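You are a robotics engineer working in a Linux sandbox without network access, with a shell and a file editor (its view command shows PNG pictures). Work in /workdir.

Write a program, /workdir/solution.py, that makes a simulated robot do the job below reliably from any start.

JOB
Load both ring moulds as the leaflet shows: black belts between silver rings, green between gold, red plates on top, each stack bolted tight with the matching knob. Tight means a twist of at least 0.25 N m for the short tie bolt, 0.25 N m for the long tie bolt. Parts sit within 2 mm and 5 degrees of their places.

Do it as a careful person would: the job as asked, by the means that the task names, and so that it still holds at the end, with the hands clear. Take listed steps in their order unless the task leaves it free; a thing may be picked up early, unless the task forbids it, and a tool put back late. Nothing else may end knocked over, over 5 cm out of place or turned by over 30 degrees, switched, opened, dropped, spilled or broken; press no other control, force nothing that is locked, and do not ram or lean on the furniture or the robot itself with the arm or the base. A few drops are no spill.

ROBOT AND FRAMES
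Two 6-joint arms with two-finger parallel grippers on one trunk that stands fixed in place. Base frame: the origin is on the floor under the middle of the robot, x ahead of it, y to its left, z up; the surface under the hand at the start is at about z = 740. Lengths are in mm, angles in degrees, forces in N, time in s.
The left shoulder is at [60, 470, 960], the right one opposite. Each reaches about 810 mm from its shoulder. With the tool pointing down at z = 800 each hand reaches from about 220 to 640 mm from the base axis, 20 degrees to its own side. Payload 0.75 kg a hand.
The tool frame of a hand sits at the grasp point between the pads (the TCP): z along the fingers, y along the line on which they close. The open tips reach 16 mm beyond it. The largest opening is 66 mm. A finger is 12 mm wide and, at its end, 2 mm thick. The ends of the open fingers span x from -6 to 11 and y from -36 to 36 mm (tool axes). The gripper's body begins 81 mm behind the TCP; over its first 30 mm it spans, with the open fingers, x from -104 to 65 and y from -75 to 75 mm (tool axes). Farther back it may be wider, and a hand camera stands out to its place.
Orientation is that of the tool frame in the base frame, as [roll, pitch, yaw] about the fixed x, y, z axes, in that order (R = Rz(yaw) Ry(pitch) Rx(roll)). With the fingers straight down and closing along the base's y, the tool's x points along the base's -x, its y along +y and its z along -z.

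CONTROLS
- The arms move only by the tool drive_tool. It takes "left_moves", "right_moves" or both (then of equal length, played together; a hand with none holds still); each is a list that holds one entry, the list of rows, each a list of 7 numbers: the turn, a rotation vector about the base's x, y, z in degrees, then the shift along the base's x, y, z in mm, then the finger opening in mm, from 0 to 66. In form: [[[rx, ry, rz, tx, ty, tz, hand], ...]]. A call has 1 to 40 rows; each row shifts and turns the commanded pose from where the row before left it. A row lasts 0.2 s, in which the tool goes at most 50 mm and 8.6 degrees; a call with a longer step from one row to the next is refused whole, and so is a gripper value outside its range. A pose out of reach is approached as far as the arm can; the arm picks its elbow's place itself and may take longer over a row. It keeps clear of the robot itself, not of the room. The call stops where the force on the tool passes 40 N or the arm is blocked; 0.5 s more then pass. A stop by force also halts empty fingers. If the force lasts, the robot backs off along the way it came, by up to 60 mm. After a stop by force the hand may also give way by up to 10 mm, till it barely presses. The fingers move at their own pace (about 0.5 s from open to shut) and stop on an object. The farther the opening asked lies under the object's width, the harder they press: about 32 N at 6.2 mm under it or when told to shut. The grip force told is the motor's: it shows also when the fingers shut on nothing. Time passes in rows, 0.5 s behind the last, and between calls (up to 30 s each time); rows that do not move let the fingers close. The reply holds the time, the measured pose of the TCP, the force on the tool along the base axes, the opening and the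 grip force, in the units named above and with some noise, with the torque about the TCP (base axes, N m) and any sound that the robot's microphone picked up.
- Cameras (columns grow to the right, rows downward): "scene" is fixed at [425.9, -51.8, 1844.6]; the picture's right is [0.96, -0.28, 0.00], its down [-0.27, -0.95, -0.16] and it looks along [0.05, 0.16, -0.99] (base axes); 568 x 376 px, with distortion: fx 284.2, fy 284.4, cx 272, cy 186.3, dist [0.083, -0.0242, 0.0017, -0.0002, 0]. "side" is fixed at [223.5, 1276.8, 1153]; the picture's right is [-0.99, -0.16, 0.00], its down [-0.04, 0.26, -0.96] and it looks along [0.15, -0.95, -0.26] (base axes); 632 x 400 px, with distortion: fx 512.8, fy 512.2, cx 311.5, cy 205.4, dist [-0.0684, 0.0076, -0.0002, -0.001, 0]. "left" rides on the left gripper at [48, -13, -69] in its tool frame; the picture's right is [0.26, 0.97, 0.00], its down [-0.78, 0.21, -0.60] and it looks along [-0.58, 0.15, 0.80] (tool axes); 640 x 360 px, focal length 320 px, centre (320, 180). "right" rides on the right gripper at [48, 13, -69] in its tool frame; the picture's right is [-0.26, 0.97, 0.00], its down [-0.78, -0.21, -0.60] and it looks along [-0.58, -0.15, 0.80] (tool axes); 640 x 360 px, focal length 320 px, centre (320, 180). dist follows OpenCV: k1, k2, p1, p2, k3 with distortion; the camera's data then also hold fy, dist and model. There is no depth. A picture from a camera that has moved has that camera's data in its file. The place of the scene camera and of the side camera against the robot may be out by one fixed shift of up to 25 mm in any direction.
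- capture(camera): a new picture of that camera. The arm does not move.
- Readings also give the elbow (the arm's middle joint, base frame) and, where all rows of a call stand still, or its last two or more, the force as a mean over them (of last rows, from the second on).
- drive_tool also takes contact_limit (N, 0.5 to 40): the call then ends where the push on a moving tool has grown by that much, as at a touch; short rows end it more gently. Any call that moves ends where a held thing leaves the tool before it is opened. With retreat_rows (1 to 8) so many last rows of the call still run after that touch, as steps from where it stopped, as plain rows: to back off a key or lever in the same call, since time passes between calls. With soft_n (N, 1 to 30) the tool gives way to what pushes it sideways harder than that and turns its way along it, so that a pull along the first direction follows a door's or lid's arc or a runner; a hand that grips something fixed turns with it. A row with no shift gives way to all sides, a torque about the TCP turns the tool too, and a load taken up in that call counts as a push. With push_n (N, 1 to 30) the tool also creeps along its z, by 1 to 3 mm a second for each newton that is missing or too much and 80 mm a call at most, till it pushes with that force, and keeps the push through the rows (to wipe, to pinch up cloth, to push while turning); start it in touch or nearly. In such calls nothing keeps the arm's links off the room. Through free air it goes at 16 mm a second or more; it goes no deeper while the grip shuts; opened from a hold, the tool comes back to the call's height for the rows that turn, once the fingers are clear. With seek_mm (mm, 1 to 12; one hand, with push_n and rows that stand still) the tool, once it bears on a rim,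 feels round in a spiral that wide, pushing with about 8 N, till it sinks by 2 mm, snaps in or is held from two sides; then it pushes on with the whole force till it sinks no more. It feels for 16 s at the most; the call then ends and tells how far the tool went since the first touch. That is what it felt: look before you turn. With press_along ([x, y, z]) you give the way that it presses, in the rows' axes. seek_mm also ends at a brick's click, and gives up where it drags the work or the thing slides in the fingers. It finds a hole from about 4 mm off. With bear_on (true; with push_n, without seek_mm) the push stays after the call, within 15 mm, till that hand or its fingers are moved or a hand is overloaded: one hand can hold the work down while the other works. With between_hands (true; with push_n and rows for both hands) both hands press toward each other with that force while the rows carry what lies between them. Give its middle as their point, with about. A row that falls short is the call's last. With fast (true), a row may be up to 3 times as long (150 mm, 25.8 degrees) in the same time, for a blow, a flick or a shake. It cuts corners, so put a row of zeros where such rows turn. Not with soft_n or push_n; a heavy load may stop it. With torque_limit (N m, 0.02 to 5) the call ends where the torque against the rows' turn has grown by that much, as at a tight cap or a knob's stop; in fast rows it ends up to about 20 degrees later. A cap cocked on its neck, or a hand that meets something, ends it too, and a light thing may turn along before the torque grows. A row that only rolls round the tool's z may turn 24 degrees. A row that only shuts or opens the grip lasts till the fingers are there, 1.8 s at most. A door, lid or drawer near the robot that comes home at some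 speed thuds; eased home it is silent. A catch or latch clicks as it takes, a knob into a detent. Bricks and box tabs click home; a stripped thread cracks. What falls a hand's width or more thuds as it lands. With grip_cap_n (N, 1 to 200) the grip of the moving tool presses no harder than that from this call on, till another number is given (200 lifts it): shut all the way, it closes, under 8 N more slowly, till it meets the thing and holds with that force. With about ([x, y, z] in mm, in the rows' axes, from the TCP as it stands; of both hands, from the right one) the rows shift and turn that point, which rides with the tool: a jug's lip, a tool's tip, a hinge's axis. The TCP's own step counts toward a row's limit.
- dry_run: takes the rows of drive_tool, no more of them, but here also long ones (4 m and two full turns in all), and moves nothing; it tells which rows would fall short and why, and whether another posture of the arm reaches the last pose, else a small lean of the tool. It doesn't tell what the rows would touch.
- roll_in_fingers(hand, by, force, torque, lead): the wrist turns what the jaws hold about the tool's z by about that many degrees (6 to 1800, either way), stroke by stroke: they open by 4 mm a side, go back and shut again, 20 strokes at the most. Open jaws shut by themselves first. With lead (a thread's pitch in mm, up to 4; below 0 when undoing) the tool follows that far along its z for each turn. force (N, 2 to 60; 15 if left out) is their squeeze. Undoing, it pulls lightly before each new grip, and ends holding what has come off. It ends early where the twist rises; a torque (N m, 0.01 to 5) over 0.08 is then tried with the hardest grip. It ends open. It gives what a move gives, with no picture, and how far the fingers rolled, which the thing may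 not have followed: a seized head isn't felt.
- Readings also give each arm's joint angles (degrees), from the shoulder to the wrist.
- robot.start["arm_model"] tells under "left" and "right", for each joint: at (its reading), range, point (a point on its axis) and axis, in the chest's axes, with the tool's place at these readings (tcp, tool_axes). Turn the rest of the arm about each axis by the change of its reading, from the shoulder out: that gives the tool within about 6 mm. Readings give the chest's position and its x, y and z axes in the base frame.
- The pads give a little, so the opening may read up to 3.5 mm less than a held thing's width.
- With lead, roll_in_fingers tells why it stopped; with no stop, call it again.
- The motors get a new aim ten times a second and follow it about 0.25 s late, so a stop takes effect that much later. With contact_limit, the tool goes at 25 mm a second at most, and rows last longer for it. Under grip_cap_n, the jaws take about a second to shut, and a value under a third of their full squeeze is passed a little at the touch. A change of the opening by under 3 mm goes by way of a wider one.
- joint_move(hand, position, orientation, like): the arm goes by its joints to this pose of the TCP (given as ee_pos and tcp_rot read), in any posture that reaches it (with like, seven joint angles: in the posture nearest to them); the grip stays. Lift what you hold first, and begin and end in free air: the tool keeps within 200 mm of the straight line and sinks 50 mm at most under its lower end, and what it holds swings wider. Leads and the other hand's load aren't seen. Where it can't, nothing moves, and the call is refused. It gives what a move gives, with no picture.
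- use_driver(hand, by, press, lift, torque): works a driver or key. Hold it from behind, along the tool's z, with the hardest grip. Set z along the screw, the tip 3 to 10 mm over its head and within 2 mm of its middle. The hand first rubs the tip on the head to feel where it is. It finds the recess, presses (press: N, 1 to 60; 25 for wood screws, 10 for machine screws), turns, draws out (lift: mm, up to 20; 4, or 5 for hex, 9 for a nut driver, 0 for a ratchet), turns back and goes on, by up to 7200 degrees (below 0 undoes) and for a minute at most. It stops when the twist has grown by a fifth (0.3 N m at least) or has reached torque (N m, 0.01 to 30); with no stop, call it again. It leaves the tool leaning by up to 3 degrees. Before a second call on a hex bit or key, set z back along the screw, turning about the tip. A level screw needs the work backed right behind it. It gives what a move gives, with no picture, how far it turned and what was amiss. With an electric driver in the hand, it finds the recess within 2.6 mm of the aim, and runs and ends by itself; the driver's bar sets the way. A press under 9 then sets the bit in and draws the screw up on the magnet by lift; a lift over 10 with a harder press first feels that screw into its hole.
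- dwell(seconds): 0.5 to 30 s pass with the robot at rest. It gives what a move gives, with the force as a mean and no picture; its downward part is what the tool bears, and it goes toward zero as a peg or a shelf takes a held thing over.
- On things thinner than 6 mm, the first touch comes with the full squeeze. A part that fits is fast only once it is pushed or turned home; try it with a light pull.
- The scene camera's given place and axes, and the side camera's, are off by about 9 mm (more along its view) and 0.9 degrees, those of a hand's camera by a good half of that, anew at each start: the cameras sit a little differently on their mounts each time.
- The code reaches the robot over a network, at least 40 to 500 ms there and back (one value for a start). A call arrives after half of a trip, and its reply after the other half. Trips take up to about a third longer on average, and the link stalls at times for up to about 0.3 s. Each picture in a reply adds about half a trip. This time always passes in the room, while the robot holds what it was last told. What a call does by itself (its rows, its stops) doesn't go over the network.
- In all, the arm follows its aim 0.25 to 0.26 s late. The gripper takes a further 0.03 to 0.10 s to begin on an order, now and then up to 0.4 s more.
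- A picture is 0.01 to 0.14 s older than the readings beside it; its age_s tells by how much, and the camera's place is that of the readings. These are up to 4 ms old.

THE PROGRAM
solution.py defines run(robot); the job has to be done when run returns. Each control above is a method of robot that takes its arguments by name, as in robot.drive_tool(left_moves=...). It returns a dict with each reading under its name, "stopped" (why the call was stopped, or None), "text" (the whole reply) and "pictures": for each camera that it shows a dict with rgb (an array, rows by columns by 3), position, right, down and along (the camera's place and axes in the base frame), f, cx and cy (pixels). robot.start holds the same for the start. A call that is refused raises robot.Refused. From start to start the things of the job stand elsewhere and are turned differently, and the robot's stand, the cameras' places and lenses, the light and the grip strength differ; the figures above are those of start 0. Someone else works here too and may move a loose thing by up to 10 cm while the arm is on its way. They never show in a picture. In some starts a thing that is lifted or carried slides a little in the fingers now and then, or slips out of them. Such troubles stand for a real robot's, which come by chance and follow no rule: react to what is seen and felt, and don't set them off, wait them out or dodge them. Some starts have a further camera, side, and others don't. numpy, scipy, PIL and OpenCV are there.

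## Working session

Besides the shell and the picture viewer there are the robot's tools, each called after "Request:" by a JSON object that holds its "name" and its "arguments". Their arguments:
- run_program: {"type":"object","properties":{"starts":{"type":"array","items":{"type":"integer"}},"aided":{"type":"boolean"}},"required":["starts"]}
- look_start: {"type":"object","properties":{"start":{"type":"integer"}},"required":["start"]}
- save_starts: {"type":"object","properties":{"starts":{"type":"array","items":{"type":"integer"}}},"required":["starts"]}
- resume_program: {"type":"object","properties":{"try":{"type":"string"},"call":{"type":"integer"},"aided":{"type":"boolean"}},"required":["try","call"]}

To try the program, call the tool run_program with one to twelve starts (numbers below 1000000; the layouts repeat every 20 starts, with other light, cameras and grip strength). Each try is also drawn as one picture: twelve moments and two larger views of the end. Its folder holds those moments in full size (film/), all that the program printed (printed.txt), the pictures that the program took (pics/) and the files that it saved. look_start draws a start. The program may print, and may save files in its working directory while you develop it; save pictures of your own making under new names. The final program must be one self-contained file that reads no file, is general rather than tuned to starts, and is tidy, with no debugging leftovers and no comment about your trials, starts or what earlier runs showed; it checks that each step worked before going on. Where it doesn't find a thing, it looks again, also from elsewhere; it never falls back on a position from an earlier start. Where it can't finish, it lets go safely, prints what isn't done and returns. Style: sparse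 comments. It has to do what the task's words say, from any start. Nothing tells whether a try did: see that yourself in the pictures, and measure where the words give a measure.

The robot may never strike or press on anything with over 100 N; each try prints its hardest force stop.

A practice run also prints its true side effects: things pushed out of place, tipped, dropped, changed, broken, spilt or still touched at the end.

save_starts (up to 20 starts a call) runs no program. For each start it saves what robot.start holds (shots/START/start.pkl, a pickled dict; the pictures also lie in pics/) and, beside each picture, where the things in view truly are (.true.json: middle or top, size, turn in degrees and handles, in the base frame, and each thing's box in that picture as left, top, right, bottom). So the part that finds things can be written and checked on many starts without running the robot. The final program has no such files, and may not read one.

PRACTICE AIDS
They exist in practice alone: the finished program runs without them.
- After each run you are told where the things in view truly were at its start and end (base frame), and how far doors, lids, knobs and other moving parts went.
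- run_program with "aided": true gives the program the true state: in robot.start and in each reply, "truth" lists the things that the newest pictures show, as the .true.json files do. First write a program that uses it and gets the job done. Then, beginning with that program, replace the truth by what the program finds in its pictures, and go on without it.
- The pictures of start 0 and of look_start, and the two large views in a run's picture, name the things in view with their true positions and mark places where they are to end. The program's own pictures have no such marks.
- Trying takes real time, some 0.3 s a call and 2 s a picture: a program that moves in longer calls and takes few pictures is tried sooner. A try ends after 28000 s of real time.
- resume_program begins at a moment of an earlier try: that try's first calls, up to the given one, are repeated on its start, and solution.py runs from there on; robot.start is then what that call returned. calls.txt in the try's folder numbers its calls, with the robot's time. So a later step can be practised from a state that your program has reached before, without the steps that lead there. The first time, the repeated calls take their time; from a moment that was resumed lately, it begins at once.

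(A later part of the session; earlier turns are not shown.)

```bash
cd /workdir; cat src/b_vision.py
```

```text
# ---------------------------------------------------------------- vision

# Points of a finger in the tool frame; y counts outward from the pad.
FINGER_HULLS = (
    [(8.6, 0, 16.2), (8.6, 2.2, 16.2), (-1.6, 0, 16.2), (-1.6, 2.2, 16.2), (20, 26.5, -40), (20, 5.7, -40),
     (-21.6, 5.7, -40), (-21.6, 26, -40), (-36, 9.7, -80), (-30, 40, -70)],
    [(19, 5.7, -36), (19, 25, -36), (33, 7.5, -54), (33, 33, -54), (30, 8, -64), (30, 35, -64), (0, 8, -64),
     (0, 35, -64)])
FINGER_OUTLINE = (((14.6, 15.16, -14), (9.32, 3.85, 12), 20), ((7, 0.05, 16.2), (1, 0.05, 16.2), 8),
                  ((-3.41, 0.57, 10), (-15.79, 4.03, -24), 20))


def on_finger(points, sign, opening):
    return (np.array(points, float) + [0, opening / 2, 0]) * [1, sign, 1]


def sample(image, pixels):
    maps = pixels.reshape(-1, pixels.shape[-2], 2).astype(np.float32)
    found = cv2.remap(image, maps[..., 0], maps[..., 1], cv2.INTER_LINEAR)
    return found.reshape(*pixels.shape[:-1], *image.shape[2:])


def camera_pose(picture):
    axes = Rotation.from_matrix(np.array([picture[k] for k in ("right", "down", "along")]).T)
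    return frame(picture["position"], axes.as_rotvec(degrees=True))


class View:
    """One picture, of the scene camera or of the camera on an arm."""

    def __init__(self, picture, arm=None):
        self.rgb = np.asarray(picture["rgb"], np.uint8)
        self.focal, self.centre = picture["f"], np.array([picture["cx"], picture["cy"]]) - 0.5
        self.barrel = None if picture.get("dist") is None else picture["dist"][:2]
        self.image = cv2.GaussianBlur(self.rgb.astype(np.float32), (0, 0), 0.6 if arm else 0.3)
        self.gx, self.gy = cv2.Sobel(self.image, -1, 1, 0) / 8, cv2.Sobel(self.image, -1, 0, 1) / 8
        self.colours = None
        self.camera = arm.tool() @ arm.mount if arm else camera_pose(picture)
        self.opening = arm.gap if arm else None
        hidden = np.zeros(self.rgb.shape[:2], np.uint8)
        hidden[[0, -1]] = hidden[:, [0, -1]] = 1
        for sign in (1, -1) if arm else ():
            for hull in FINGER_HULLS:
                corners = self.pixels(carry(inv(arm.mount), on_finger(hull, sign, arm.gap)))
                cv2.fillConvexPoly(hidden, cv2.convexHull(np.round(corners).astype(np.int32)), 1)
        self.free = 1 - cv2.dilate(hidden, np.ones((7, 7))).astype(np.float32)

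    def pixels(self, local):
        flat = local[..., :2] / np.maximum(local[..., 2:], 1)
        if self.barrel is not None:
            r2 = np.minimum((flat ** 2).sum(-1, keepdims=True), 1.5)
            flat = flat * (1 + self.barrel[0] * r2 + self.barrel[1] * r2 ** 2)
        return flat * self.focal + self.centre

    def project(self, points):
        return self.pixels(carry(inv(self.camera), points))

    def trace(self, local, points, tangents):
        at = self.pixels(carry(local, points))
        return at, unit(self.pixels(carry(local, points + 0.1 * tangents)) - at)[:, ::-1] * [1, -1]

    def colour(self, name):
        """How well each pixel fits a colour, judged against the blue of the table."""
        if self.colours is None:
            light = np.log(self.image + 10)
            red, green, blue = np.moveaxis(light, 2, 0)
            table = (blue - red > 0.15) & (blue - green > 0.04) & (green > 4.5)
            light = light - (np.median(light[table], 0) if table.sum() > 2000 else np.log([150, 180, 215]))
            warm, dull, bright = light[..., 0] - light[..., 1], light[..., 1] - light[..., 2], light.mean(2)
            c = {"gold": ramp(dull, 0.35, 0.55) * ramp(warm, 0, 0.15) * ramp(dull - warm, -0.1, 0.1),
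                 "red": ramp(warm, 0.4, 0.6) * ramp(warm - dull, 0.1, 0.3),
                 "green": ramp(warm, -0.08, -0.2) * ramp(dull, 0.1, 0.22)}
            grey = (1 - c["gold"]) * (1 - c["red"]) * (1 - c["green"])
            c["black"] = grey * ramp(bright, -0.35, -0.6)
            c["silver"] = grey * ramp(warm + dull, 0.08, 0.18) * ramp(bright, -0.4, -0.15)
            c["table"] = grey * ramp(abs(warm + dull), 0.2, 0.1) * ramp(bright, -0.5, -0.3)
            self.colours = {k: v.astype(np.float32) for k, v in c.items()}
        return self.colours[name]

    def chart(self, centre, span):
        """A level grid round a point, and a function giving a colour's share in a ring round each node."""
        grid = lattice((span + 50, span + 50, 0), 2)[:, :, 0] + centre
        at = self.project(grid)
        seen = sample(self.free, at)
        radius = norm(lattice((50, 50), 2), axis=-1)

        def share(colour, inner, outer, least=0.6):
            kernel = ((radius >= inner) & (radius <= outer)).astype(np.float32)
            kernel /= kernel.sum()
            found = cv2.filter2D(sample(self.colour(colour), at) * seen, -1, kernel)
            return (found / np.maximum(cv2.filter2D(seen, -1, kernel), least))[25:-25, 25:-25]
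        return grid[25:-25, 25:-25], share

    def spot(self, kind, near, span, bare=0.2, ground="table"):
        """Rough places of parts at the height of a point, with a share of bare ground round them; clearest first."""
        rise = UP * (kind.height / 2 if kind.soft else 7)
        grid, share = self.chart(near + rise, span)
        score = ramp(share(ground, 35, 42), bare, bare + 0.25) * (1 - share(kind.colour, 33, 38))
        if kind.soft:
            score *= share(kind.colour, 23.5, 27.5, 0.75) * (1 - share(kind.colour, 0, 17))
        else:
            score *= share(kind.colour, 20, 28, 0.75) * ramp(share(kind.colour, 0, 18), 0.3, 0.6)
        return [p - rise for p in peaks(grid, score)]

    def spot_knob(self, bolt, near, span):
        """Rough places of bolts that stand in sockets on the bare table."""
        colour = bolt.colour
        grid, share = self.chart(near + UP * (bolt.length + 17), span)
        _, below = self.chart(near, span)
        score = share(colour, 4, 14, 0.9) * (1 - share(colour, 24, 30)) * ramp(share("table", 28, 48), 0.4, 0.7)
        score *= ramp(below("table", 0, 20), 0.8, 0.3) * ramp(below("table", 32, 48), 0.4, 0.65)
        if colour != "green":
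            score *= ramp(share("green", 0, 50), 0.09, 0.05)
        return [p - UP * 17 for p in peaks(grid, score, 0.45)]

    def match(self, at, normals, reach):
        """Distance along each normal to the likeliest edge, and that edge's strength."""
        t = np.arange(-2.5 * reach - 1, 2.5 * reach + 1.01, 0.5)
        line = at[:, None] + t[:, None] * normals[:, None]
        gx, gy = sample(self.gx, line), sample(self.gy, line)
        nx, ny = normals[:, 0, None, None], normals[:, 1, None, None]
        across, along = norm(gx * nx + gy * ny, axis=2), norm(gx * ny - gy * nx, axis=2)
        mid = across[:, 2:-2]
        score = (np.sqrt(np.maximum(mid - 2 * along[:, 2:-2] - 2, 0)) * np.exp(-t[2:-2] ** 2 / 2 / reach ** 2)
                 * (mid >= across[:, 1:-3]) * (mid > across[:, 3:-1]) * (sample(self.free, line)[:, 2:-2] > 0.99))
        i, k = np.arange(len(at)), score.argmax(1)
        a, b, c = across[i, k], across[i, k + 2], across[i, k + 4]
        return t[k + 2] + np.clip(0.5 * (c - a) / np.maximum(2 * b - a - c, 1e-3), -0.5, 0.5), b * (score[i, k] > 0)

    def grain(self, blur):
        """Edge directions as doubled angles, so that clutter averages out."""
        strength = np.sqrt((self.gx ** 2 + self.gy ** 2).sum(2))
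        weight = self.free / ((strength + 12) * strength + 1e-3)
        doubled = np.dstack([(self.gx ** 2 - self.gy ** 2).sum(2), 2 * (self.gx * self.gy).sum(2)])
        return cv2.GaussianBlur(doubled * weight[..., None], (0, 0), blur)

    def outline(self, kind, pose, behind=()):
        """A part's edges that other solids don't hide, and how many there are without those solids."""
        eye = self.camera[:3, 3]
        points, tangents = kind.edges(carry(inv(pose), eye))
        shown = np.ones(len(points), bool)
        for profile, place in behind:
            shown &= ~screened(profile, carry(inv(place) @ pose, points), carry(inv(place), eye))
        shown[0] = True
        return points[shown], tangents[shown], len(points)

    def search(self, kind, pose, shifts, grain, behind):
        """The best of a pose's shifts, as (pose, score)."""
        points, tangents, count = self.outline(kind, pose, behind)
        points, tangents, local = points[::2], tangents[::2], inv(self.camera) @ pose
        nx, ny = self.trace(local, points, tangents)[1].T
        at = self.pixels(np.float32(carry(local, points)) + np.float32(shifts @ self.camera[:3, :3])[:, None])
        found = sample(grain, at)
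        score = (found[..., 0] @ (nx * nx - ny * ny) + found[..., 1] @ (2 * nx * ny)) / count
        return frame(shifts[score.argmax()]) @ pose, score.max()

    def refine(self, kind, pose, give, behind):
        axis = pose[:3, 2]
        for reach in (3, 2, 2, 1.5, 1.5, 1, 1):
            local = inv(self.camera) @ pose
            points, tangents, count = self.outline(kind, pose, behind)
            at, normals = self.trace(local, points, tangents)
            off, strength = self.match(at, normals, reach)
            slopes = np.array([((self.pixels(carry(local @ frame(e[:3], e[3:]), points)) - at) * normals).sum(1)
                               for e in np.eye(6) * 1e-3]) * 1e3
            weighted = slopes * np.minimum(strength / 15, 1) / (1 + (off / (0.7 * reach)) ** 2) ** 2
            stiff = np.array([0.02, 0.02, 0.02, 4 / give ** 2, 4 / give ** 2, 0.05])
            back = np.r_[0, 0, 0, np.degrees(np.cross(UP, axis @ pose[:3, :3]))]
            change = np.linalg.solve(weighted @ slopes.T + np.diag(stiff), weighted @ off + stiff * back)
            pose = pose @ frame(change[:3], change[3:])
        seen = sample(self.free, at[None])[0]
        return pose, (np.minimum(strength / 6, 1) * (abs(off) < 0.8)).sum() / max(seen.sum(), count / 2)

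    def fit(self, kind, guesses, span=(5, 5, 4), give=2.0, behind=()):
        """The pose in which a part's edges lie best on the picture's, and the share that does."""
        step = 1.0 if max(span) <= 6 else 1.5
        distance = max((inv(self.camera) @ guesses[0])[2, 3], 50)
        shifts, grain = lattice(span, step).reshape(-1, 3), self.grain(max(0.7, 0.55 * step * self.focal / distance))
        found = [self.search(kind, guess, shifts, grain, behind) for guess in guesses]
        return best(self.refine(kind, pose, give, behind) for pose, _ in leading(found))

    def tint(self, kind, pose):
        """The share of a part's rim that shows its colour."""
        at = self.project(carry(pose, circle(26, kind.height - 1.5 if kind.soft else 6.8)))[None]
        seen = sample(self.free, at)
        return (sample(self.colour(kind.colour), at) * seen).sum() / max(seen.sum(), 1)

    def hunt(self, kind, grounds, span, steepest, others=(), behind=()):
        """Like fit, for a part that has come down anyhow near one of some points, away from others."""
        candidates = []
        for ground in grounds:
            grid, share = self.chart(ground + UP * 10, span)
            likely = share(kind.colour, 0, 30) > 0.1
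            for other in others:
                likely &= norm((grid - other)[..., :2], axis=-1) > 25
            grain = self.grain(450 / norm(ground - self.camera[:3, 3]))
            for tilt in range(0, steepest + 1, 8) if likely.any() else ():
                for axis in circle(1, 0, min(1 + tilt * 3 // 4, 24)):
                    pose = frame(ground + UP * 0.38 * tilt, axis * tilt)
                    candidates.append(self.search(kind, pose, (grid[likely] - ground) * [1, 1, 0], grain, ()))
        fits = [(guess, *self.refine(kind, guess, 10, behind)) for guess, _ in leading(candidates)]
        return best((pose, score * ramp(self.tint(kind, pose), 0.1, 0.45)) for guess, pose, score in fits
                    if norm((pose - guess)[:3, 3]) < 14)


def best(fits):
    return max(fits, key=lambda found: found[1], default=(None, 0))


def leading(fits):
    return sorted(fits, key=lambda found: -found[1])[:12]


def peaks(grid, score, least=0.4):
    found = []
    while score.max() > least:
        found.append(grid[np.unravel_index(score.argmax(), score.shape)])
        score = score * (norm(grid - found[-1], axis=-1) > 45)
    return found


def fit_mount(views, nominal):
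    """Where the camera sits on the hand, from the outlines of the fingers."""
    lines = []
    for view in views:
        parts = [(np.linspace(*on_finger([a, b], sign, view.opening), n), sign)
                 for sign in (1, -1) for a, b, n in FINGER_OUTLINE]
        lines.append((view, np.vstack([p for p, _ in parts]),
                      np.vstack([-sign * unit(np.gradient(p, axis=0)) for p, sign in parts])))
    shifts = lattice((11, 11, 16), 1.0).reshape(-1, 3)
    score = 0
    for view, points, tangents in lines:
        light = cv2.GaussianBlur(np.clip(view.image.max(2), 30, 130), (0, 0), 1.5)
        outward = view.trace(inv(nominal), points, tangents)[1]
        at = view.pixels(np.float32(carry(inv(nominal), points) - shifts[:, None]))
        score = score + (sample(light, at + 3 * outward) - sample(light, at - 3 * outward)).mean(1)
    x = np.r_[shifts[score.argmax()], 0, 0, 0]
    stiff = np.array([0.03, 0.03, 0.02, 1.5, 1.5, 1.5])
    for reach in (4, 3, 2, 2, 1.5, 1, 1):
        normal, pull = np.diag(stiff), -stiff * x
        local, *nudged = [inv(nominal @ frame(v[:3], v[3:])) for v in (x, *(x + np.eye(6) * 1e-3))]
        for view, points, tangents in lines:
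            at, normals = view.trace(local, points, tangents)
            view.free = np.pad(np.ones_like(view.free)[3:-3, 3:-3], 3)
            off, strength = view.match(at, normals, reach)
            slopes = np.array([((view.pixels(carry(m, points)) - at) * normals).sum(1) for m in nudged]) * 1e3
            weighted = slopes * np.minimum(strength / 30, 1) / (1 + (off / (0.4 * reach)) ** 2) ** 2
            normal, pull = normal + weighted @ slopes.T, pull + weighted @ off
        x += np.linalg.solve(normal, pull)
    return nominal @ frame(x[:3], x[3:])
```

```bash
cd /workdir; sed -n 1,330p src/d_job.py
```

```text
# ---------------------------------------------------------------- the job

FOOT = TABLE + 16
PARKED = (-25, 300, 20)
STROKE = 25
TIGHT = 0.25
BENCH = np.array([480.0, 0.0, TABLE])


@dataclass(eq=False)
class Mould:
    ring: Kind
    belt: Kind
    bolt: Bolt
    foot: np.ndarray = None
    socket: np.ndarray = None
    arm: Arm = None
    tilt: float = 0
    top: np.ndarray = None
    top_kind: Kind = None

    def seat(self, kind):
        """Where the frame of the next part belongs."""
        return self.top + UP * (5.8 if kind.soft else PLATE.height if kind is self.bolt else self.ring.height - 6.5)


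@dataclass(eq=False)
class Part:
    kind: Kind
    pose: np.ndarray
    fallen: bool = False

    @property
    def place(self):
        return self.pose[:3, 3]


class Job:
    def __init__(self, robot):
        self.robot = robot
        self.arms = [Arm(robot, "left"), Arm(robot, "right")]
        self.moulds = [Mould(SILVER, BLACK, SHORT), Mould(GOLD, GREEN, LONG)]
        self.parts = []
        self.misses = []
        self.busy = None
        self.scene_error = np.eye(4)

    # ---- moving about

    def posts(self):
        """Tall things, as (place, radius, top)."""
        stacks = [(m.top, 30, m.top[2] + m.top_kind.height) for m in self.moulds if m.top is not None]
        return stacks + [(m.socket, 20, m.socket[2] + m.bolt.height) for m in self.moulds if m.socket is not None]

    @staticmethod
    def overlap(points, posts, margin):
        """How far points would have to rise to be over all posts."""
        return max((top - points[norm((points - place)[:, :2], axis=1) < radius + margin, 2].min(initial=1e4)
                    for place, radius, top in posts), default=-1e4)

    def travel(self, arm, goal):
        """Go to a posture, no higher than it takes to pass over things."""
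        if self.busy is not arm:
            self.park()
        self.busy = arm
        load = [carry(arm.grip, circle(r, z, 12)) for r, z in arm.held.profile[:2]] if arm.held else []
        shape, speed = np.vstack([hand_points(max(arm.gap, arm.opening)), *load]), 30 if arm.held else 40
        track = [arm.q, *line(arm.q, goal, speed / 3)]
        level = np.array([polar(q)[2] for q in track])
        clouds = [carry(arm.tool(q), shape) for q in track]
        need = level + [max(0, TABLE + 34 - c[:, 2].min(), self.overlap(c, self.posts(), 25) + 12) for c in clouds]
        need = np.minimum(np.maximum.accumulate(need), np.maximum.accumulate(need[::-1])[::-1])
        keep = [*range(0, len(track) - 1, 3), len(track) - 1]
        corners = [raised(track[i], need[max(i - 3, 0):i + 4].max() - level[i]) for i in keep]
        path = line(arm.q, corners[0], 15) + corners[:1] if need[:4].max() > level[0] + 15 else []
        for a, b in zip(corners, corners[1:]):
            path += line(a, b, speed + 5)
        if need[-4:].max() > level[-1] + 1:
            path += line(corners[-1], goal, 20)
        arm.follow(path, hold=3)

    def park(self):
        if self.busy:
            self.travel(self.busy, self.busy.aloft(*PARKED))
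        self.busy = None

    def look_at(self, arm, point, tilt, back, swing=None):
        """A picture that shows a point just under the fingertips, so far beyond them; tilted more if need be."""
        for more in range(0, 36, 4):
            grip = fingertips(tilt + more)
            grip[:3, 3] += unit(grip[:3, 3] - arm.mount[:3, 3]) * [1, 0, 1] * back
            if arm.solve(point, grip, swing) is not None:
                break
        arm.opening = 66
        self.travel(arm, arm.reach(point, grip, swing))
        return arm.look()

    # ---- finding things

    def scene(self):
        self.park()
        view = View(self.robot.capture(camera="scene")["pictures"]["scene"])
        view.camera = self.scene_error @ view.camera
        return view

    def sweep(self, arm):
        """Pictures of an arm's side of the table from its own camera."""
        arm.opening = 66
        views = []
        for turn in (10, 28, 46):
            self.travel(arm, arm.aloft(turn, 400, -3))
            views.append(arm.look())
        return views

    def note(self, views, bare=0.55):
        """List the parts that lie on the table."""
        self.parts = [p for p in self.parts if p.fallen]
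        for view in views:
            for kind in LOOSE:
                for place in view.spot(kind, BENCH, 560, bare):
                    taken = [p.place for p in self.parts] + [post[0] for post in self.posts()]
                    if all(norm((place - other)[:2]) > 45 for other in taken):
                        self.parts.append(Part(kind, frame(place)))
        dbg(len(self.parts), *[f'{p.kind.colour}{p.place[:2].round()}' for p in self.parts])

    def find_fixtures(self, views):
        feet = [[p for view in views for p in view.spot(m.ring, BENCH + UP * (FOOT - TABLE), 560, ground="black")]
                for m in self.moulds]
        pairs = [(a, b) for a in feet[0] for b in feet[1] if 80 < norm(a - b) < 140]
        for mould, foot in zip(self.moulds, pairs[0] if pairs else ()):
            mould.foot, mould.top, mould.top_kind = foot, foot, mould.ring
            places = [p for view in views for p in view.spot_knob(mould.bolt, BENCH, 560)]
            mould.socket = next((p for p in places if all(norm((p - f)[:2]) > 110 for f in pairs[0])), None)
        return all(m.socket is not None for m in self.moulds)

    def calibrate(self, arm, mould):
        """Learn how far the joints truly lie from their readings, by looking at a mould from several sides."""
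        sights, first = [], np.r_[mould.foot, np.zeros(12)]
        x = first

        def errors(v):
            rows = [(v - first) / [60, 60, 1, 0.5, 0.7, 1, 5, 5, 5, 1.5, 1.5, 1.5, 0.5, 0.5, 0.5]]
            for q, local in sights:
                pose = arm.flange(q + v[3:9]) @ frame(v[9:12], v[12:]) @ arm.mount @ local
                rows.append(np.r_[pose[:3, 3] - v[:3], np.degrees(pose[:2, 2])] * 500 / local[2, 3])
            return np.concatenate(rows)

        for back, tilt, swing, aside in ((190, 12, 0, 0), (120, 12, 0, 35), (100, 15, 35, 0), (100, 30, 22, 0),
                                         (110, 22, 0, -35), (100, 15, -35, 0), (100, 30, -22, 0), (90, 40, None, 0),
                                         (50, 32, None, 0)):
            point = x[:3] + UP * 22 + np.cross(UP, arm.outward(x[:3])) * aside
            view = self.look_at(arm, point, tilt, back, swing)
            guesses = [frame(p) for p in [x[:3], *view.spot(mould.ring, x[:3], 50, ground="black")]]
            pose, score = view.fit(mould.ring, guesses, (10, 10, 12), 6)
            if score > 0.4:
                sights.append((arm.q - arm.offset, inv(view.camera) @ pose))
                x = least_squares(errors, x, loss="soft_l1").x
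                arm.offset, arm.skew, mould.top = x[3:9], frame(x[9:12], x[12:]), x[:3]
                arm.read(arm.reply)
        dbg('cal', x, errors(x)[15:].std() / 2)
        if len(sights) < 4:
            raise Trouble(f"the {arm.hand} camera does not make out the {mould.ring.colour} mould")
        mould.arm, mould.foot = arm, x[:3]
        for mould.tilt in range(24, 50, 2):
            q = arm.solve(mould.foot + UP * 10, fingertips(mould.tilt))
            if q is not None and q[1] < 68.5 and q[2] > np.interp(mould.tilt, [26, 42], [52, 33]):
                break

    def prepare(self):
        for arm in self.arms * 2:
            if arm.command is None:
                with suppress(self.robot.Refused):
                    arm.jump(arm.aloft(*PARKED))
        if any(arm.command is None for arm in self.arms):
            raise Trouble("the arms cannot be moved aside")
        views = [self.scene()]
        for arm in self.arms:
            own = self.sweep(arm)
            arm.mount = fit_mount(own, arm.mount)
            views += own
        if not self.find_fixtures(views[:1]) and not self.find_fixtures(views):
            raise Trouble("the moulds and their bolts are not to be seen")
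        rough = np.mean([m.foot for m in self.moulds], 0)
        for arm, mould in zip(self.arms, sorted(self.moulds, key=lambda m: -m.foot[1])):
            self.calibrate(arm, mould)
            self.inspect(mould)
            dbg('mould', mould.foot, mould.tilt, norm((mould.foot - arm.shoulder)[:2]))
        self.scene_error = frame((np.mean([m.foot for m in self.moulds], 0) - rough) * [1, 1, 0])
        for mould in self.moulds:
            mould.socket = carry(self.scene_error, mould.socket)
        self.note([self.scene()])

    def inspect(self, mould, behind=()):
        """Look at the top of a stack, and note anew where it is."""
        view = self.look_at(mould.arm, mould.top + UP * (mould.top_kind.height + 6), mould.tilt, 30)
        pose, score = view.fit(mould.top_kind, [frame(mould.top)], (4, 4, 3), behind=behind)
        if score > 0.55:
            mould.top = pose[:3, 3]
        return view

    def find_fallen(self, kind, near):
        """Search round a place, from several sides, for a part that has come down there."""
        TAG[0] = 'hunt ' + kind.colour
        ground = np.r_[near[:2], TABLE]
        others = [p.place for p in self.parts if p.kind is kind] + [m.foot for m in self.moulds]
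        stacks = [column(m.top + UP * 12, 24) for m in self.moulds]
        tops = [m.top + UP * (m.top_kind.height - drop) for m in self.moulds for drop in (2, 10)
                if norm((m.top - ground)[:2]) < 60]
        for arm in sorted(self.arms, key=lambda a: norm(ground - a.shoulder)):
            for swing in (0, 30, -30) if arm.solve(ground, fingertips(44)) is not None else ():
                view = self.look_at(arm, ground + UP * 35, 10, 150, swing)
                pose, score = max(view.hunt(kind, [ground, ground + UP * 11], 80, 48, others, stacks),
                                  view.hunt(kind, tops, 24, 32), key=lambda found: found[1] * self.is_loose(kind, found[0]))
                if score > 0.45 and self.is_loose(kind, pose) and view.tint(kind, pose) > 0.25:
                    self.parts.append(Part(kind, pose, fallen=True))
                    return

    def is_loose(self, kind, pose):
        """Whether a pose is not that of a part which has been stacked."""
        return pose is not None and not any(
            norm((pose[:3, 3] - m.top)[:2]) < 10 and pose[2, 3] < m.top[2] + (0 if kind.soft else 6) for m in self.moulds)

    def doubt(self, part):
        return sum(kind is part.kind and norm((place - part.place)[:2]) < 30 for kind, place in self.misses)

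    # ---- handling loose parts

    def grasp_plan(self, arm, part, tilt):
        """(cost, grip, swing) of the best way to take a part at this tilt."""
        others = [post for post in self.posts() if post[2] > part.place[2] + 12]
        others += [(p.place, 26, p.place[2] + p.kind.height) for p in self.parts if p is not part]
        a, b = [m.foot for m in self.moulds]
        others += [(a + t * (b - a), 44, FOOT - 4) for t in np.linspace(-0.2, 1.2, 5)]
        best = (np.inf, None, None)
        for side in (arm.side, -arm.side) if part.kind.soft else (arm.side,):
            grip = part.kind.grip(tilt, side)
            for swing in (None, 20, -20, 35, -35, 55, -55):
                q = arm.solve(part.place, grip, swing, part.pose[:3, 2])
                if q is not None:
                    cloud = carry(arm.tool(q), hand_points(part.kind.opening))
                    cost = sum(20 * (self.overlap(cloud, others, m) > -m / 2) for m in (-8, -4, 0, 4, 8, 12))
                    cost += 100 * (cloud[:, 2].min() < min(TABLE, part.place[2]) - 2)
                    cost += abs(swing or 0) / 4 + 3 * max(0, 38 - q[2]) + 10 * max(0, q[1] - 68) + (side != arm.side)
                    best = min(best, (cost, grip, swing), key=lambda plan: plan[0])
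                if best[0] < 5:
                    return best
        return best

    def pick(self, arm, part, tilt):
        kind = part.kind
        TAG[0] = 'pick ' + kind.colour
        view = self.look_at(arm, part.place + UP * 12, min(tilt, 28), 60)
        guesses = [part.pose] + [frame(p) for p in view.spot(kind, part.place, 26)[:1]]
        self.locate(part, *view.fit(kind, guesses, (9, 9, 7), 4))
        cost, grip, swing = self.grasp_plan(arm, part, tilt)
        dbg(arm.hand, 'pick', kind.name, part.place, 'tilt', tilt, 'cost', cost, swing, 't', arm.reply['clock'])
        if grip is None:
            raise Trouble(f"the {kind.name} is out of reach")
        axis, arm.opening = part.pose[:3, 2], kind.opening
        self.travel(arm, arm.reach(part.place + axis * (kind.height - kind.grip_at[2] + 8), grip, swing, axis))
        pose, score = arm.look().fit(kind, [part.pose], (4, 4, 3))
        if not 0.2 < score < 0.45:
            self.locate(part, pose, score)
        arm.settle(part.place + UP * 0.3, grip, swing, (1.5, 1.5, 0.8), axis=axis)
        arm.shut()
        dbg('   gap', arm.gap, arm.reply[arm.hand + '_grip_force'])
        if not arm.grips(kind):
            raise Trouble(f"the fingers missed the {kind.name}")
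        arm.held, arm.grip = kind, grip
        self.parts.remove(part)

    @staticmethod
    def locate(part, pose, score):
        if score < 0.35:
            raise Trouble(f"the {part.kind.name} is not where it was")
        part.pose = pose if lean(pose) > 3 else upright(pose)

    @staticmethod
    def regard(arm):
        """See how the held part lies in the fingers. Gives by how much that has changed."""
        kind, view = arm.held, arm.look()
        if not arm.grips(kind):
            raise Trouble(f"the {kind.name} is no longer held as it was")
        pose, score = view.fit(kind, [arm.tool() @ arm.grip], (3, 3, 2), 6)
        if score < 0.55:
            slid = [arm.tool() @ frame(FINGERTIP, (0, a, 0)) @ inv(frame(FINGERTIP)) @ arm.grip for a in range(-28, 29, 7)]
            other, better = view.fit(kind, slid, (9, 9, 9), 8)
            if better > max(score + 0.1, 0.3):
                pose = other
            elif score < 0.25:
                return 0
        grip = inv(arm.tool()) @ pose
        if kind.soft and lean(grip, arm.grip[:3, 2]) < 6:
            grip[:3, :3] = arm.grip[:3, :3]
        end = [0, 0, kind.profile[0][1]]
        change, arm.grip = norm(carry(grip, end) - carry(arm.grip, end)), grip
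        return change

    def free_spot(self, arms):
        """A bare place on the table that these arms reach."""
        grid, share = self.scene().chart(BENCH, 400)
        reach = np.max([norm((grid - arm.shoulder)[..., :2], axis=-1) for arm in arms], 0)
        cost = np.maximum(reach, 570) + 3000 * np.maximum(0, 0.99 - share("table", 0, 48, 1))
        cost += 2 * np.maximum(0, 380 - reach) + 0.2 * np.maximum(0, 400 - grid[..., 0])
        for place, _, _ in self.posts():
            cost += 3 * np.maximum(0, 115 - norm((grid - place)[..., :2], axis=-1))
        dbg('free', cost.min(), grid[np.unravel_index(cost.argmin(), cost.shape)])
        return grid[np.unravel_index(cost.argmin(), cost.shape)]

    def set_down(self, arm, spot):
        TAG[0] = 'relay'
        part = Part(arm.held, frame(spot))
        self.travel(arm, arm.reach(spot + UP * 18, arm.grip))
        arm.follow(line(arm.q, arm.reach(spot - UP * 5, arm.grip), 8), learn=False)
        arm.release(part.kind.opening)
        self.parts.append(part)
        arm.rise(18)
        return part

    def hand_on(self, part, taker):
        """Set a part down where the arm that needs it can take it."""
        def cost(plan):
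            return self.grasp_plan(plan[0], part, plan[1])[0] + abs(plan[1] - 24) / 2

        spot = self.free_spot(self.arms)
        plans = [(arm, tilt) for arm in self.arms for tilt in range(12, 50, 4)
                 if arm.solve(spot + 15 * arm.outward(spot), fingertips(tilt)) is not None]
        giver, tilt = min(plans, key=cost, default=(taker, 44))
        self.pick(giver, part, tilt)
        return self.set_down(giver, spot)
```

```bash
cd /workdir; sed -n 331,600p src/d_job.py; cat dev/hook.py dev/build.sh dev/res.py dev/ed.py dev/sum.sh dev/w.py dev/lib.py
```

```text
    def fetch(self, mould, kind):
        arm = mould.arm
        if all(p.kind is not kind for p in self.parts):
            self.note([self.scene()])
        if all(p.kind is not kind or self.doubt(p) > 1 for p in self.parts):
            self.note([self.scene(), *self.sweep(self.arms[0]), *self.sweep(self.arms[1])], 0.45)
        costs = {p: self.grasp_plan(arm, p, mould.tilt)[0] for p in self.parts if p.kind is kind}
        if not costs:
            raise Trouble(f"no {kind.name} is to be seen")
        part = min(costs, key=lambda p: min(costs[p], 50) + p.place[0] / 100 + 100 * (self.doubt(p) - p.fallen))
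        try:
            if costs[part] > 30 or self.doubt(part):
                part = self.hand_on(part, arm)
            self.pick(arm, part, mould.tilt)
        except Trouble:
            self.misses.append((kind, part.place))
            raise

    def recover(self):
        """Get the working hand clear after a trouble. Gives the place where it lost what it held."""
        arm, lost = self.busy, None
        if arm is None:
            return None
        if arm.held and arm.gap < 1.5:
            lost, arm.held = (arm.tool() @ arm.grip)[:3, 3], None
        if not arm.held:
            arm.opening = min(66, arm.gap + 14)
        with suppress(Trouble):
            arm.rise(90)
        with suppress(self.robot.Refused):
            arm.jump(arm.q)
        return lost

    # ---- stacking

    def place(self, mould):
        arm, kind = mould.arm, mould.arm.held
        TAG[0] = 'place ' + kind.colour
        seat = mould.seat(kind)
        self.travel(arm, arm.reach(seat + UP * (26 if kind.soft else 18), arm.grip))
        self.regard(arm)
        for _ in range(3):
            if kind.soft:
                arm.settle(seat + UP * max(5, 15.5 - kind.height), arm.grip, None, (0.6, 0.6, 1.2), 8)
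                if self.regard(arm) < 1.3:
                    break
            else:
                arm.settle(seat + UP * 10, arm.grip, None, (1.5, 1.5, 2.5), 4)
                if arm.settle(seat - UP, arm.grip, None, (2, 2, 2), 2, learn=False)[2] < 3.5:
                    break
                self.regard(arm)
        arm.release(kind.opening)
        arm.rise(22)

    def nudge(self, mould, pose):
        """Ease a belt that has caught on the core into its groove: shift it from outside, or press it down."""
        arm, seat = mould.arm, mould.seat(mould.belt)
        grip, aside = fingertips(mould.tilt), (pose[:3, 3] - seat) * [1, 1, 0]
        top = seat + UP * mould.belt.height
        arm.opening = 66 if norm(aside) > 2.5 else 49
        self.travel(arm, arm.reach(top + aside + UP * 18, grip))
        if arm.opening == 66:
            arm.settle(seat + aside + UP * 2, grip, tries=3, learn=False)
            arm.release(54)
            arm.settle(seat - 2 * unit(aside) + UP * 2, grip, None, (0.6, 0.6, 2), 3, learn=False)
            arm.release(66)
        else:
            arm.settle(top + aside + UP * 8, grip, None, (1.5, 1, 3), 3)
            pressed = arm.reach(top + aside - UP * 6, grip)
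            rubbed = arm.reach(top - 2 * unit(pose[:3, 2] * [1, 1, 0]) - UP * 10, grip)
            arm.follow(line(arm.q, pressed, 5) + [pressed] + line(pressed, rubbed, 1.5), learn=False)
        arm.rise(28)

    def is_seated(self, mould, kind):
        TAG[0] = 'check ' + kind.colour
        if not kind.soft:
            seat = mould.seat(kind)
            view = self.look_at(mould.arm, seat + UP * (kind.height + 6), mould.tilt, 30)
            pose, score = view.fit(kind, [frame(seat)], (5, 5, 6), 5)
            if score < 0.45 or lean(pose) > 2.5 or (abs(pose[:3, 3] - seat) > [3.5, 3.5, 2.5]).any():
                return False
            mould.top, mould.top_kind = pose[:3, 3], kind
            return True
        for nudges_left in range(6, -1, -1):
            view = self.inspect(mould, [(kind.profile, frame(mould.seat(kind)))])
            seat, core = mould.seat(kind), [(mould.ring.profile, frame(mould.top))]
            fits = [view.fit(kind, [frame(seat)], (1, 1, 1), 6, core),
                    view.hunt(kind, [seat, seat + UP * 7], 12, 24, behind=core)]
            pose, score = best((p, s) for p, s in fits if s and -2.5 < p[2, 3] - seat[2] < 14 and view.tint(kind, p) > 0.5)
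            if score < 0.45:
                return False
            miss = pose[:3, 3] - seat
            if lean(pose) < 2.2 and norm(miss) < 2.2:
                return True
            if nudges_left:
                dbg('NUDGE', miss, lean(pose))
                self.nudge(mould, pose)
        return False

    def stack(self, mould, kind):
        """Put the next part on a mould, and go on till it is seen to sit there."""
        last_seen, was_over_stack = None, False
        for attempt in range(12):
            try:
                if attempt:
                    dbg('RETRY', last_seen)
                    self.put_back()
                    if was_over_stack and self.is_seated(mould, kind):
                        return
                    if last_seen is not None:
                        self.find_fallen(kind, last_seen)
                    self.note([self.scene()])
                self.fetch(mould, kind)
                was_over_stack = True
                self.place(mould)
                last_seen = mould.top
                if self.is_seated(mould, kind):
                    return
            except Trouble as trouble:
                dbg('TROUBLE', trouble)
                last_seen = self.recover()
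        raise Trouble(f"no {kind.name} could be seated")

    def put_back(self):
        for arm in self.arms:
            if arm.held in LOOSE:
                self.set_down(arm, self.free_spot([arm]))

    # ---- bolting

    @staticmethod
    def bolt_grip(mould, stations):
        """The least tilted hold on the knob that reaches these points, each at its swing."""
        for tilt in range(20, 48, 2):
            grip = mould.bolt.grip(tilt)
            postures = [mould.arm.solve(point, grip, swing) for point, swing in stations]
            if all(q is not None and q[2] > np.interp(tilt, [34, 46], [46, 36]) for q in postures):
                break
        dbg('bolt tilt', tilt)
        return grip

    @staticmethod
    def see_knob(view, bolt, near, span, sunk):
        """The pose of a standing bolt whose shaft is hidden from so far under its hub, or None."""
        guesses = [frame(near, UP * turn) for turn in range(0, 60, 10)]
        pose, score = view.fit(bolt, guesses, span, 3, [column(near - UP * sunk, 16 + span[0])])
        return pose if score > 0.4 else None

    def take_bolt(self, mould):
        arm, bolt = mould.arm, mould.bolt
        TAG[0] = 'take bolt'
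        clear = UP * (bolt.length + 22)
        grip = self.bolt_grip(mould, [(mould.seat(bolt) + clear, None), (mould.socket + clear, None)])
        knob = self.see_knob(self.look_at(arm, mould.socket + UP * 17, 15, 90), bolt, mould.socket, (27, 27, 9), 18)
        if knob is not None:
            mould.socket = knob[:3, 3]
            self.travel(arm, arm.reach(mould.socket + UP * 26, grip))
            knob = self.see_knob(arm.look(), bolt, mould.socket, (5, 5, 4), 18)
        if knob is None:
            raise Trouble(f"the {bolt.name} is not in its socket")
        arm.settle(knob[:3, 3], grip)
        arm.shut()
        if not arm.grips(bolt):
            raise Trouble(f"the fingers missed the {bolt.name}")
        arm.held, arm.grip = bolt, grip
        arm.rise(bolt.length + 5)

    def insert(self, mould):
        arm, bolt = mould.arm, mould.bolt
        TAG[0] = 'insert'
        seat = mould.seat(bolt)
        self.regard(arm)
        self.travel(arm, arm.reach(seat + UP * (bolt.length + 20), arm.grip))
        for aside in (np.zeros(3), np.zeros(3), *circle(2, 0, 5)):
            self.regard(arm)
            arm.settle(seat + aside + UP * (bolt.length + 6), arm.grip, None, (0.7, 0.7, 2.5), 8)
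            arm.follow(line(arm.q, raised(arm.q, -20), 4), learn=False)
            dbg('   in', (arm.tool() @ arm.grip)[:3, 3] - seat - UP * bolt.length)
            if (arm.tool() @ arm.grip)[2, 3] < seat[2] + bolt.length - 6:
                arm.follow(line(arm.q, arm.reach(seat + UP * 2, arm.grip), 4), learn=False)
                dbg('   down', (arm.tool() @ arm.grip)[:3, 3] - seat)
                if (arm.tool() @ arm.grip)[2, 3] < seat[2] + bolt.length / 2:
                    return arm.release(bolt.opening)
            arm.rise(seat[2] + bolt.length + 10 - (arm.tool() @ arm.grip)[2, 3])
        raise Trouble(f"the {bolt.name} does not go into its stack")

    def tighten(self, mould):
        """Turn the knob stroke by stroke, till it is down and holds against a twist well over the one asked."""
        arm, bolt, seat = mould.arm, mould.bolt, mould.seat(mould.bolt)
        TAG[0] = 'turn'
        grip = self.bolt_grip(mould, [(seat + UP * 4, STROKE + 2), (seat + UP * 4, -STROKE - 2)])
        knob = self.see_knob(arm.look(), bolt, seat + UP * 4, (4, 4, 6), 4)
        arm.settle(seat + UP * 4, grip, 0, (3, 3, 3), 2)
        idle, stalls, firm = [0.1], 0, 0
        for _ in range(100):
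            if knob is None:
                raise Trouble(f"the {bolt.name} is not to be seen in its stack")
            centre = knob[:3, 3]
            arm.follow(arm.arc(centre, grip, STROKE, 7), learn=False)
            arm.settle(centre, grip, STROKE, (2, 3, 2), 3)
            arm.shut()
            arm.send([arm.rest(q) for q in arm.arc(centre - UP, grip, -STROKE, 5)])
            gripped, twist = arm.grips(bolt), arm.reply[arm.hand + "_moment"][2]
            arm.release(bolt.opening)
            before, knob = knob, self.see_knob(arm.look(), bolt, centre, (4, 4, 3), 1)
            if knob is None or not gripped:
                continue
            turned = (bearing(before[:3, 0]) - bearing(knob[:3, 0]) + 3) % 60 - 3
            dbg('   stroke', knob[:3, 3] - seat, 'turned', turned, 'twist', twist)
            if turned > 1.8 * STROKE:
                idle.append(twist)
            elif knob[2, 3] < seat[2] + 1.5:
                stalls += 1
                firm += twist - np.median(idle) > 1.2 * TIGHT
                if stalls >= 6 and firm >= 2:
                    mould.top, mould.top_kind = knob[:3, 3], bolt
                    return arm.rise(40)
        raise Trouble(f"the {bolt.name} does not come tight")

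    def fasten(self, mould):
        self.take_bolt(mould)
        self.insert(mould)
        self.tighten(mould)

    def withdraw(self):
        """Put down what is held, and get the hands clear."""
        for step in (self.recover, self.put_back, self.recover, self.park):
            with suppress(Trouble, self.robot.Refused):
                step()


def run(robot):
    job = Job(robot)
    layers = [[m.belt, m.ring] * 3 + [m.belt, PLATE, m.bolt] for m in job.moulds]
    steps = [step for layer in zip(*layers) for step in zip(job.moulds, layer)]
    try:
        job.prepare()
        while steps:
            mould, kind = steps[0]
            if kind is mould.bolt:
                job.fasten(mould)
            else:
                job.stack(mould, kind)
            steps.pop(0)
        job.park()
        dbg('DONE')
        print("Both moulds are loaded and bolted tight.")
    except (Trouble, robot.Refused) as trouble:
        dbg('FAILED', trouble)
        job.withdraw()
        print(f"Stopped: {trouble}. Not done:", ", ".join(f"{k.name} on the {m.ring.colour} mould" for m, k in steps))

import pickle as _pk, time as _tm
np.set_printoptions(precision=1,suppress=True,linewidth=200)
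LOG=[];VIEWS=[];_F=open('dbg.txt','w')
def dbg(*a): print(*[round(float(x),2) if isinstance(x,(float,np.floating)) else x for x in a],file=_F,flush=True)
def _look(self):
    c=self.robot.capture(camera=self.hand);v=View(c['pictures'][self.hand],self);v.n=len(VIEWS)
    VIEWS.append(dict(hand=self.hand,q=self.q,gap=self.gap,jpg=cv2.imencode('.jpg',v.rgb,[1,97,cv2.IMWRITE_JPEG_SAMPLING_FACTOR,cv2.IMWRITE_JPEG_SAMPLING_FACTOR_444])[1],mount=self.mount,skew=self.skew,offset=self.offset,fits=[],clock=self.reply['clock'],truth=c.get('truth'),tag=TAG[0]));return v
TAG=['']
Arm.look=_look
_fit=View.fit
def fit_(self,kind,guesses,*a,**k):
    p,s=_fit(self,kind,guesses,*a,**k)
    VIEWS[self.n]['fits'].append(dict(kind=kind.name,pose=p,score=s,guess=guesses[0],camera=self.camera,at=self.project(carry(p,self.outline(kind,p,k.get('behind',a[2] if len(a)>2 else ()))[0])).astype(np.float32)))
    dbg(f'   v{self.n}',kind.name,p[:3,3],'d',(p-guesses[0])[:3,3],'lean',np.degrees(p[:2,2]),'sc',s);return p,s
View.fit=fit_
_hunt=View.hunt
def hunt_(self,kind,grounds,*a,**k):
    p,s=_hunt(self,kind,grounds,*a,**k)
    if p is not None:
        VIEWS[self.n]['fits'].append(dict(kind=kind.name,pose=p,score=s,args=(grounds,a,k),camera=self.camera,at=self.project(carry(p,self.outline(kind,p)[0])).astype(np.float32)))
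        dbg(f'   v{self.n} hunt',kind.name,p[:3,3],'lean',np.degrees(p[:2,2]),'sc',s,'tint',self.tint(kind,p))
    return p,s
View.hunt=hunt_
STATES=[];NC=[0]
class _R:
    def __init__(s,r): s.r=r;s.start=r.start;s.Refused=r.Refused
    def __getattr__(s,k):
        def f(**a): NC[0]+=1;return getattr(s.r,k)(**a)
        return f
def _state(job):
    return dict(call=NC[0],arms=[{k:getattr(a,k) for k in('mount','skew','offset','trim','command','opening')} for a in job.arms],busy=job.busy and job.busy.hand,err=job.scene_error,
      moulds=[dict(foot=m.foot,socket=m.socket,tilt=m.tilt,top=m.top,top_kind=m.top_kind.name,arm=m.arm.hand) for m in job.moulds],parts=[(p.kind.name,p.pose) for p in job.parts])
def _wrap(f):
    def g(job,m,*a): STATES.append(_state(job));dbg('STEP',len(STATES)-1,m.ring.colour,*[k.name for k in a],'call',NC[0]);return f(job,m,*a)
    return g
Job.stack=_wrap(Job.stack);Job.fasten=_wrap(Job.fasten)
_follow=Arm.follow
def follow_(self,path,*a,**k):
    q0=self.q;t=self.trim;r=_follow(self,path,*a,**k);LOG.append(dict(hand=self.hand,q0=q0,path=path,q1=self.q,trim=t,a=a,k=k,tag=TAG[0],gap=self.gap));return r
Arm.follow=follow_
_settle=Arm.settle
def settle_(self,point,*a,**k):
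    n=len(LOG);m=_settle(self,point,*a,**k);dbg('   settle',point,'miss',m,'calls',len(LOG)-n);return m
Arm.settle=settle_
_run=run
def run(robot):
    try: _run(_R(robot))
    finally: _pk.dump(dict(views=VIEWS,moves=LOG,states=STATES),open('log.pkl','wb'));dbg('cpu',_tm.process_time())
cd /workdir; cat src/*.py $1 dev/hook.py > solution.py; python3 -c "import ast;ast.parse(open('solution.py').read())"
# res.py RUN STEP expfile : writes /tmp/exp.py = state + restore() + expfile, and builds
import sys,pickle,base64,os
S=pickle.load(open(f'/workdir/runs/{sys.argv[1]}/log.pkl','rb'))['states'][int(sys.argv[2])]
def plain(o):
    import numpy as np
    if isinstance(o,np.ndarray): return ('arr',o.tolist())
    if isinstance(o,dict): return {k:plain(v) for k,v in o.items()}
    if isinstance(o,(list,tuple)): return [plain(v) for v in o]
    if isinstance(o,np.generic): return o.item()
    return o
open('/tmp/exp.py','w').write(f'''
_S={plain(S)!r}
def _un(o):
    if isinstance(o,tuple): return np.array(o[1])
    if isinstance(o,dict): return {{k:_un(v) for k,v in o.items()}}
    if isinstance(o,list): return [_un(v) for v in o]
    return o
def restore(robot,jump=True):
    S=_un(_S);st=dict(robot.dwell(seconds=.5))
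    st['pictures']={{c:robot.capture(camera=c)['pictures'][c] for c in('left','right')}}
    robot.start=st;job=Job(robot);K={{k.name:k for k in(*LOOSE,SHORT,LONG)}};A={{a.hand:a for a in job.arms}}
    for a,s in zip(job.arms,S['arms']):
        a.__dict__.update(s);a.read(st)
        if jump: a.opening=a.gap;a.jump(a.q)
    for m,s in zip(job.moulds,S['moulds']):
        m.__dict__.update(s);m.top_kind=K[m.top_kind];m.arm=A[m.arm]
    job.parts=[Part(K[k],p) for k,p in S['parts']];job.busy=A.get(S['busy']);job.scene_error=S['err']
    return job
'''+open(sys.argv[3]).read())
os.system('sh /workdir/dev/build.sh /tmp/exp.py')
def edit(p,pairs):
    p='/workdir/src/'+p;s=open(p).read()
    for a,b in pairs:
        if isinstance(a,tuple):
            i=s.index(a[0]);j=s.index(a[1],i+1) if a[1] else len(s);s=s[:i]+b+s[j:]
        else:
            assert s.count(a)==1,(a,s.count(a));s=s.replace(a,b)
    open(p,'w').write(s)
for d in /workdir/runs/$1_*; do echo "== ${d##*_start}" $(grep -E "^mould" $d/dbg.txt | awk '{print $(NF-1)"/"int($NF)}') grip $(grep -m1 "   gap" $d/dbg.txt | awk '{print $3}') $(grep "bolt tilt" $d/dbg.txt | awk '{print $3}') $(grep -c NUDGE $d/dbg.txt)N $(grep DONE $d/dbg.txt); grep -nE "TROUBLE|FAILED" $d/dbg.txt | sed 's/; the commanded.*//; s/stopped in //; s/TROUBLE//' | cut -c1-110 | head -${2:-6}; done
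# w.py cols scale opts run:ids ...
from lib import *
ims=[];o=sys.argv[3]
for t in sys.argv[4:]:
    r,ids=t.split(':');V=log(r.replace('_','_start'))['views']
    for a in ids.split(','):
        a=a.split('-')
        for i in range(int(a[0]),int(a[-1])+1):
            e=V[i];box=None
            if 'c' in o:
                c=np.median(e['fits'][0]['at'],0).astype(int);x=np.clip(c[0]-130,0,380);y=np.clip(c[1]-85,0,190);box=(x,y,x+260,y+170)
            ims.append(overlay(cv2.imdecode(e['jpg'],1),[] if 'n' in o else [f['at'] for f in e['fits'][-1:]],f"{r} {i} {e['tag']} "+' '.join(f"{f['score']:.2f}" for f in e['fits'][:4]),float(sys.argv[2]),box))
sheet(ims,int(sys.argv[1]))
import sys,glob,pickle;sys.path.insert(0,'/workdir/dev')
from mont import load,mont,save
def dbg(*a): print(*a)
TAG=['']
for _f in sorted(glob.glob('/workdir/src/*.py')): exec(compile(open(_f).read(),_f,'exec'))
np.set_printoptions(precision=2,suppress=True,linewidth=200)
class Fake:
    def __init__(s,i=0): s.start=load(i)
    def capture(s,camera): return s.start
def log(r): return pickle.load(open(glob.glob(f'/workdir/runs/{r}')[0]+'/log.pkl','rb'))
_fk=Fake()
def view(e):
    a=Arm(_fk,e['hand']);a.q,a.gap,a.mount,a.skew=e['q'],e['gap'],e['mount'],e['skew']
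    return View(dict(rgb=cv2.imdecode(e['jpg'],1),f=320,cx=320,cy=180),a)
def overlay(rgb,sets,text='',sc=1,box=None):
    x0,y0,x1,y1=box or (0,0,640,360)
    im=cv2.resize(rgb[y0:y1,x0:x1],None,fx=sc,fy=sc,interpolation=cv2.INTER_CUBIC if sc>=1 else cv2.INTER_AREA)
    for U,c in zip(sets,[(255,0,255),(0,255,255),(255,255,0),(255,0,0),(0,255,0)]*9):
        for u in U: cv2.circle(im,tuple(np.clip(np.round((u-[x0,y0]+.5)*sc-.5),-9,9999).astype(int).tolist()),1 if sc>1.5 or len(U)<20 else 0,c,-1)
    im=im[::-1,::-1].copy();cv2.putText(im,text,(3,12),0,.4,(255,255,0),1);return im
def sheet(ims,cols): save('/tmp/a.png',mont(ims,cols,ims[0].shape[1],ims[0].shape[0]))
```

```bash
cd /workdir; sh dev/sum.sh 025 8; cat dev/tw.py; ls runs | tail -30; ls runs/025_start6
```

```text
== 11 24/599 24/596 grip 33.0 20 20 20 20 0N DONE
30: the black belt is not where it was
62: the fingers missed the silver ring
== 13 24/597 24/594 grip 32.5 20 20 20 20 3N DONE
== 14 24/599 24/596 grip 33.3 1N
62: row 8 (left hand): the held thing left the tool
184: row 11 (right hand): the held thing left the tool
195: the silver ring is not where it was
200: the silver ring is not where it was
205: the silver ring is not where it was
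210: the silver ring is not where it was
216: the silver ring is not where it was
222: the silver ring is not where it was
== 16 24/605 30/668 grip 26.7 20 20 34 34 0N
108: the silver ring is not where it was
732:FAILED the long tie bolt does not come tight
== 19 36/706 24/640 grip 32.9 42 44 28 24 0N DONE
== 2 24/635 24/632 grip 32.8 24 22 2N
44: the green belt is not where it was
241: the green belt is not where it was
251: the fingers missed the green belt
290: the red plate is not where it was
298: row 8 (right hand): the force on the tool passed its limit at 40 N (the readings are from after the stop)
300: row 3 (right hand): the force on the tool passed its limit at 40 N (the readings are from after the stop)
302: row 3 (right hand): the force on the tool passed its limit at 40 N (the readings are from after the stop)
429:FAILED row 10 (left hand): the held thing left the tool
== 3 36/706 24/578 grip 25.6 42 44 20 20 2N DONE
156: row 13 (left hand): the held thing left the tool
169: the green belt is not where it was
176: the green belt is not where it was
== 4 36/705 24/579 grip 31.4 40 42 20 20 1N DONE
105: the silver ring is not where it was
== 6 24/558 24/635 grip 32.6 20 20 26 22 1N
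42: the green belt is not where it was
50: the fingers missed the green belt
144: row 13 (right hand): the held thing left the tool
544:FAILED row 10 (right hand): the force on the tool passed its limit at 40 N (the readings are from after th
== 8 24/596 24/528 grip 20.9 2N
28: the black belt is not where it was
60: the fingers missed the green belt
253: the fingers missed the green belt
263: the fingers missed the green belt
273: the fingers missed the green belt
283: the fingers missed the green belt
293: the fingers missed the green belt
303: the fingers missed the green belt
import sys,glob,re,numpy as np
for d in sorted(glob.glob(f'/workdir/runs/{sys.argv[1]}_*')):
    T=open(d+'/dbg.txt').read();g=re.search(r'   gap \S+ (\S+)',T)
    for part in re.split('STEP',T):
        S=[(float(a),float(b)) for a,b in re.findall(r'turned (\S+) twist (\S+)',part)]
        if not S: continue
        F=[b for a,b in S if a>45]
        print(d.split('start')[1],g and g[1],len(F),f'idle {np.median(F):.2f}+-{np.std(F):.2f}',*[f'{a:.0f}/{100*b:.0f}' for a,b in S[len(F)-1:][:int(sys.argv[2]) if len(sys.argv)>2 else 22]])
017_start0
017_start4
017_start9
018_start0
019_start0
020_start0
021_start0
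021_start1
021_start2
021_start3
021_start4
021_start9
022_start9
023_start9
024_start1
024_start19
024_start2
024_start3
024_start4
024_start9
025_start11
025_start13
025_start14
025_start16
025_start19
025_start2
025_start3
025_start4
025_start6
025_start8
calls.txt
dbg.txt
film
film.png
log.pkl
pics
printed.txt
solution.py
```

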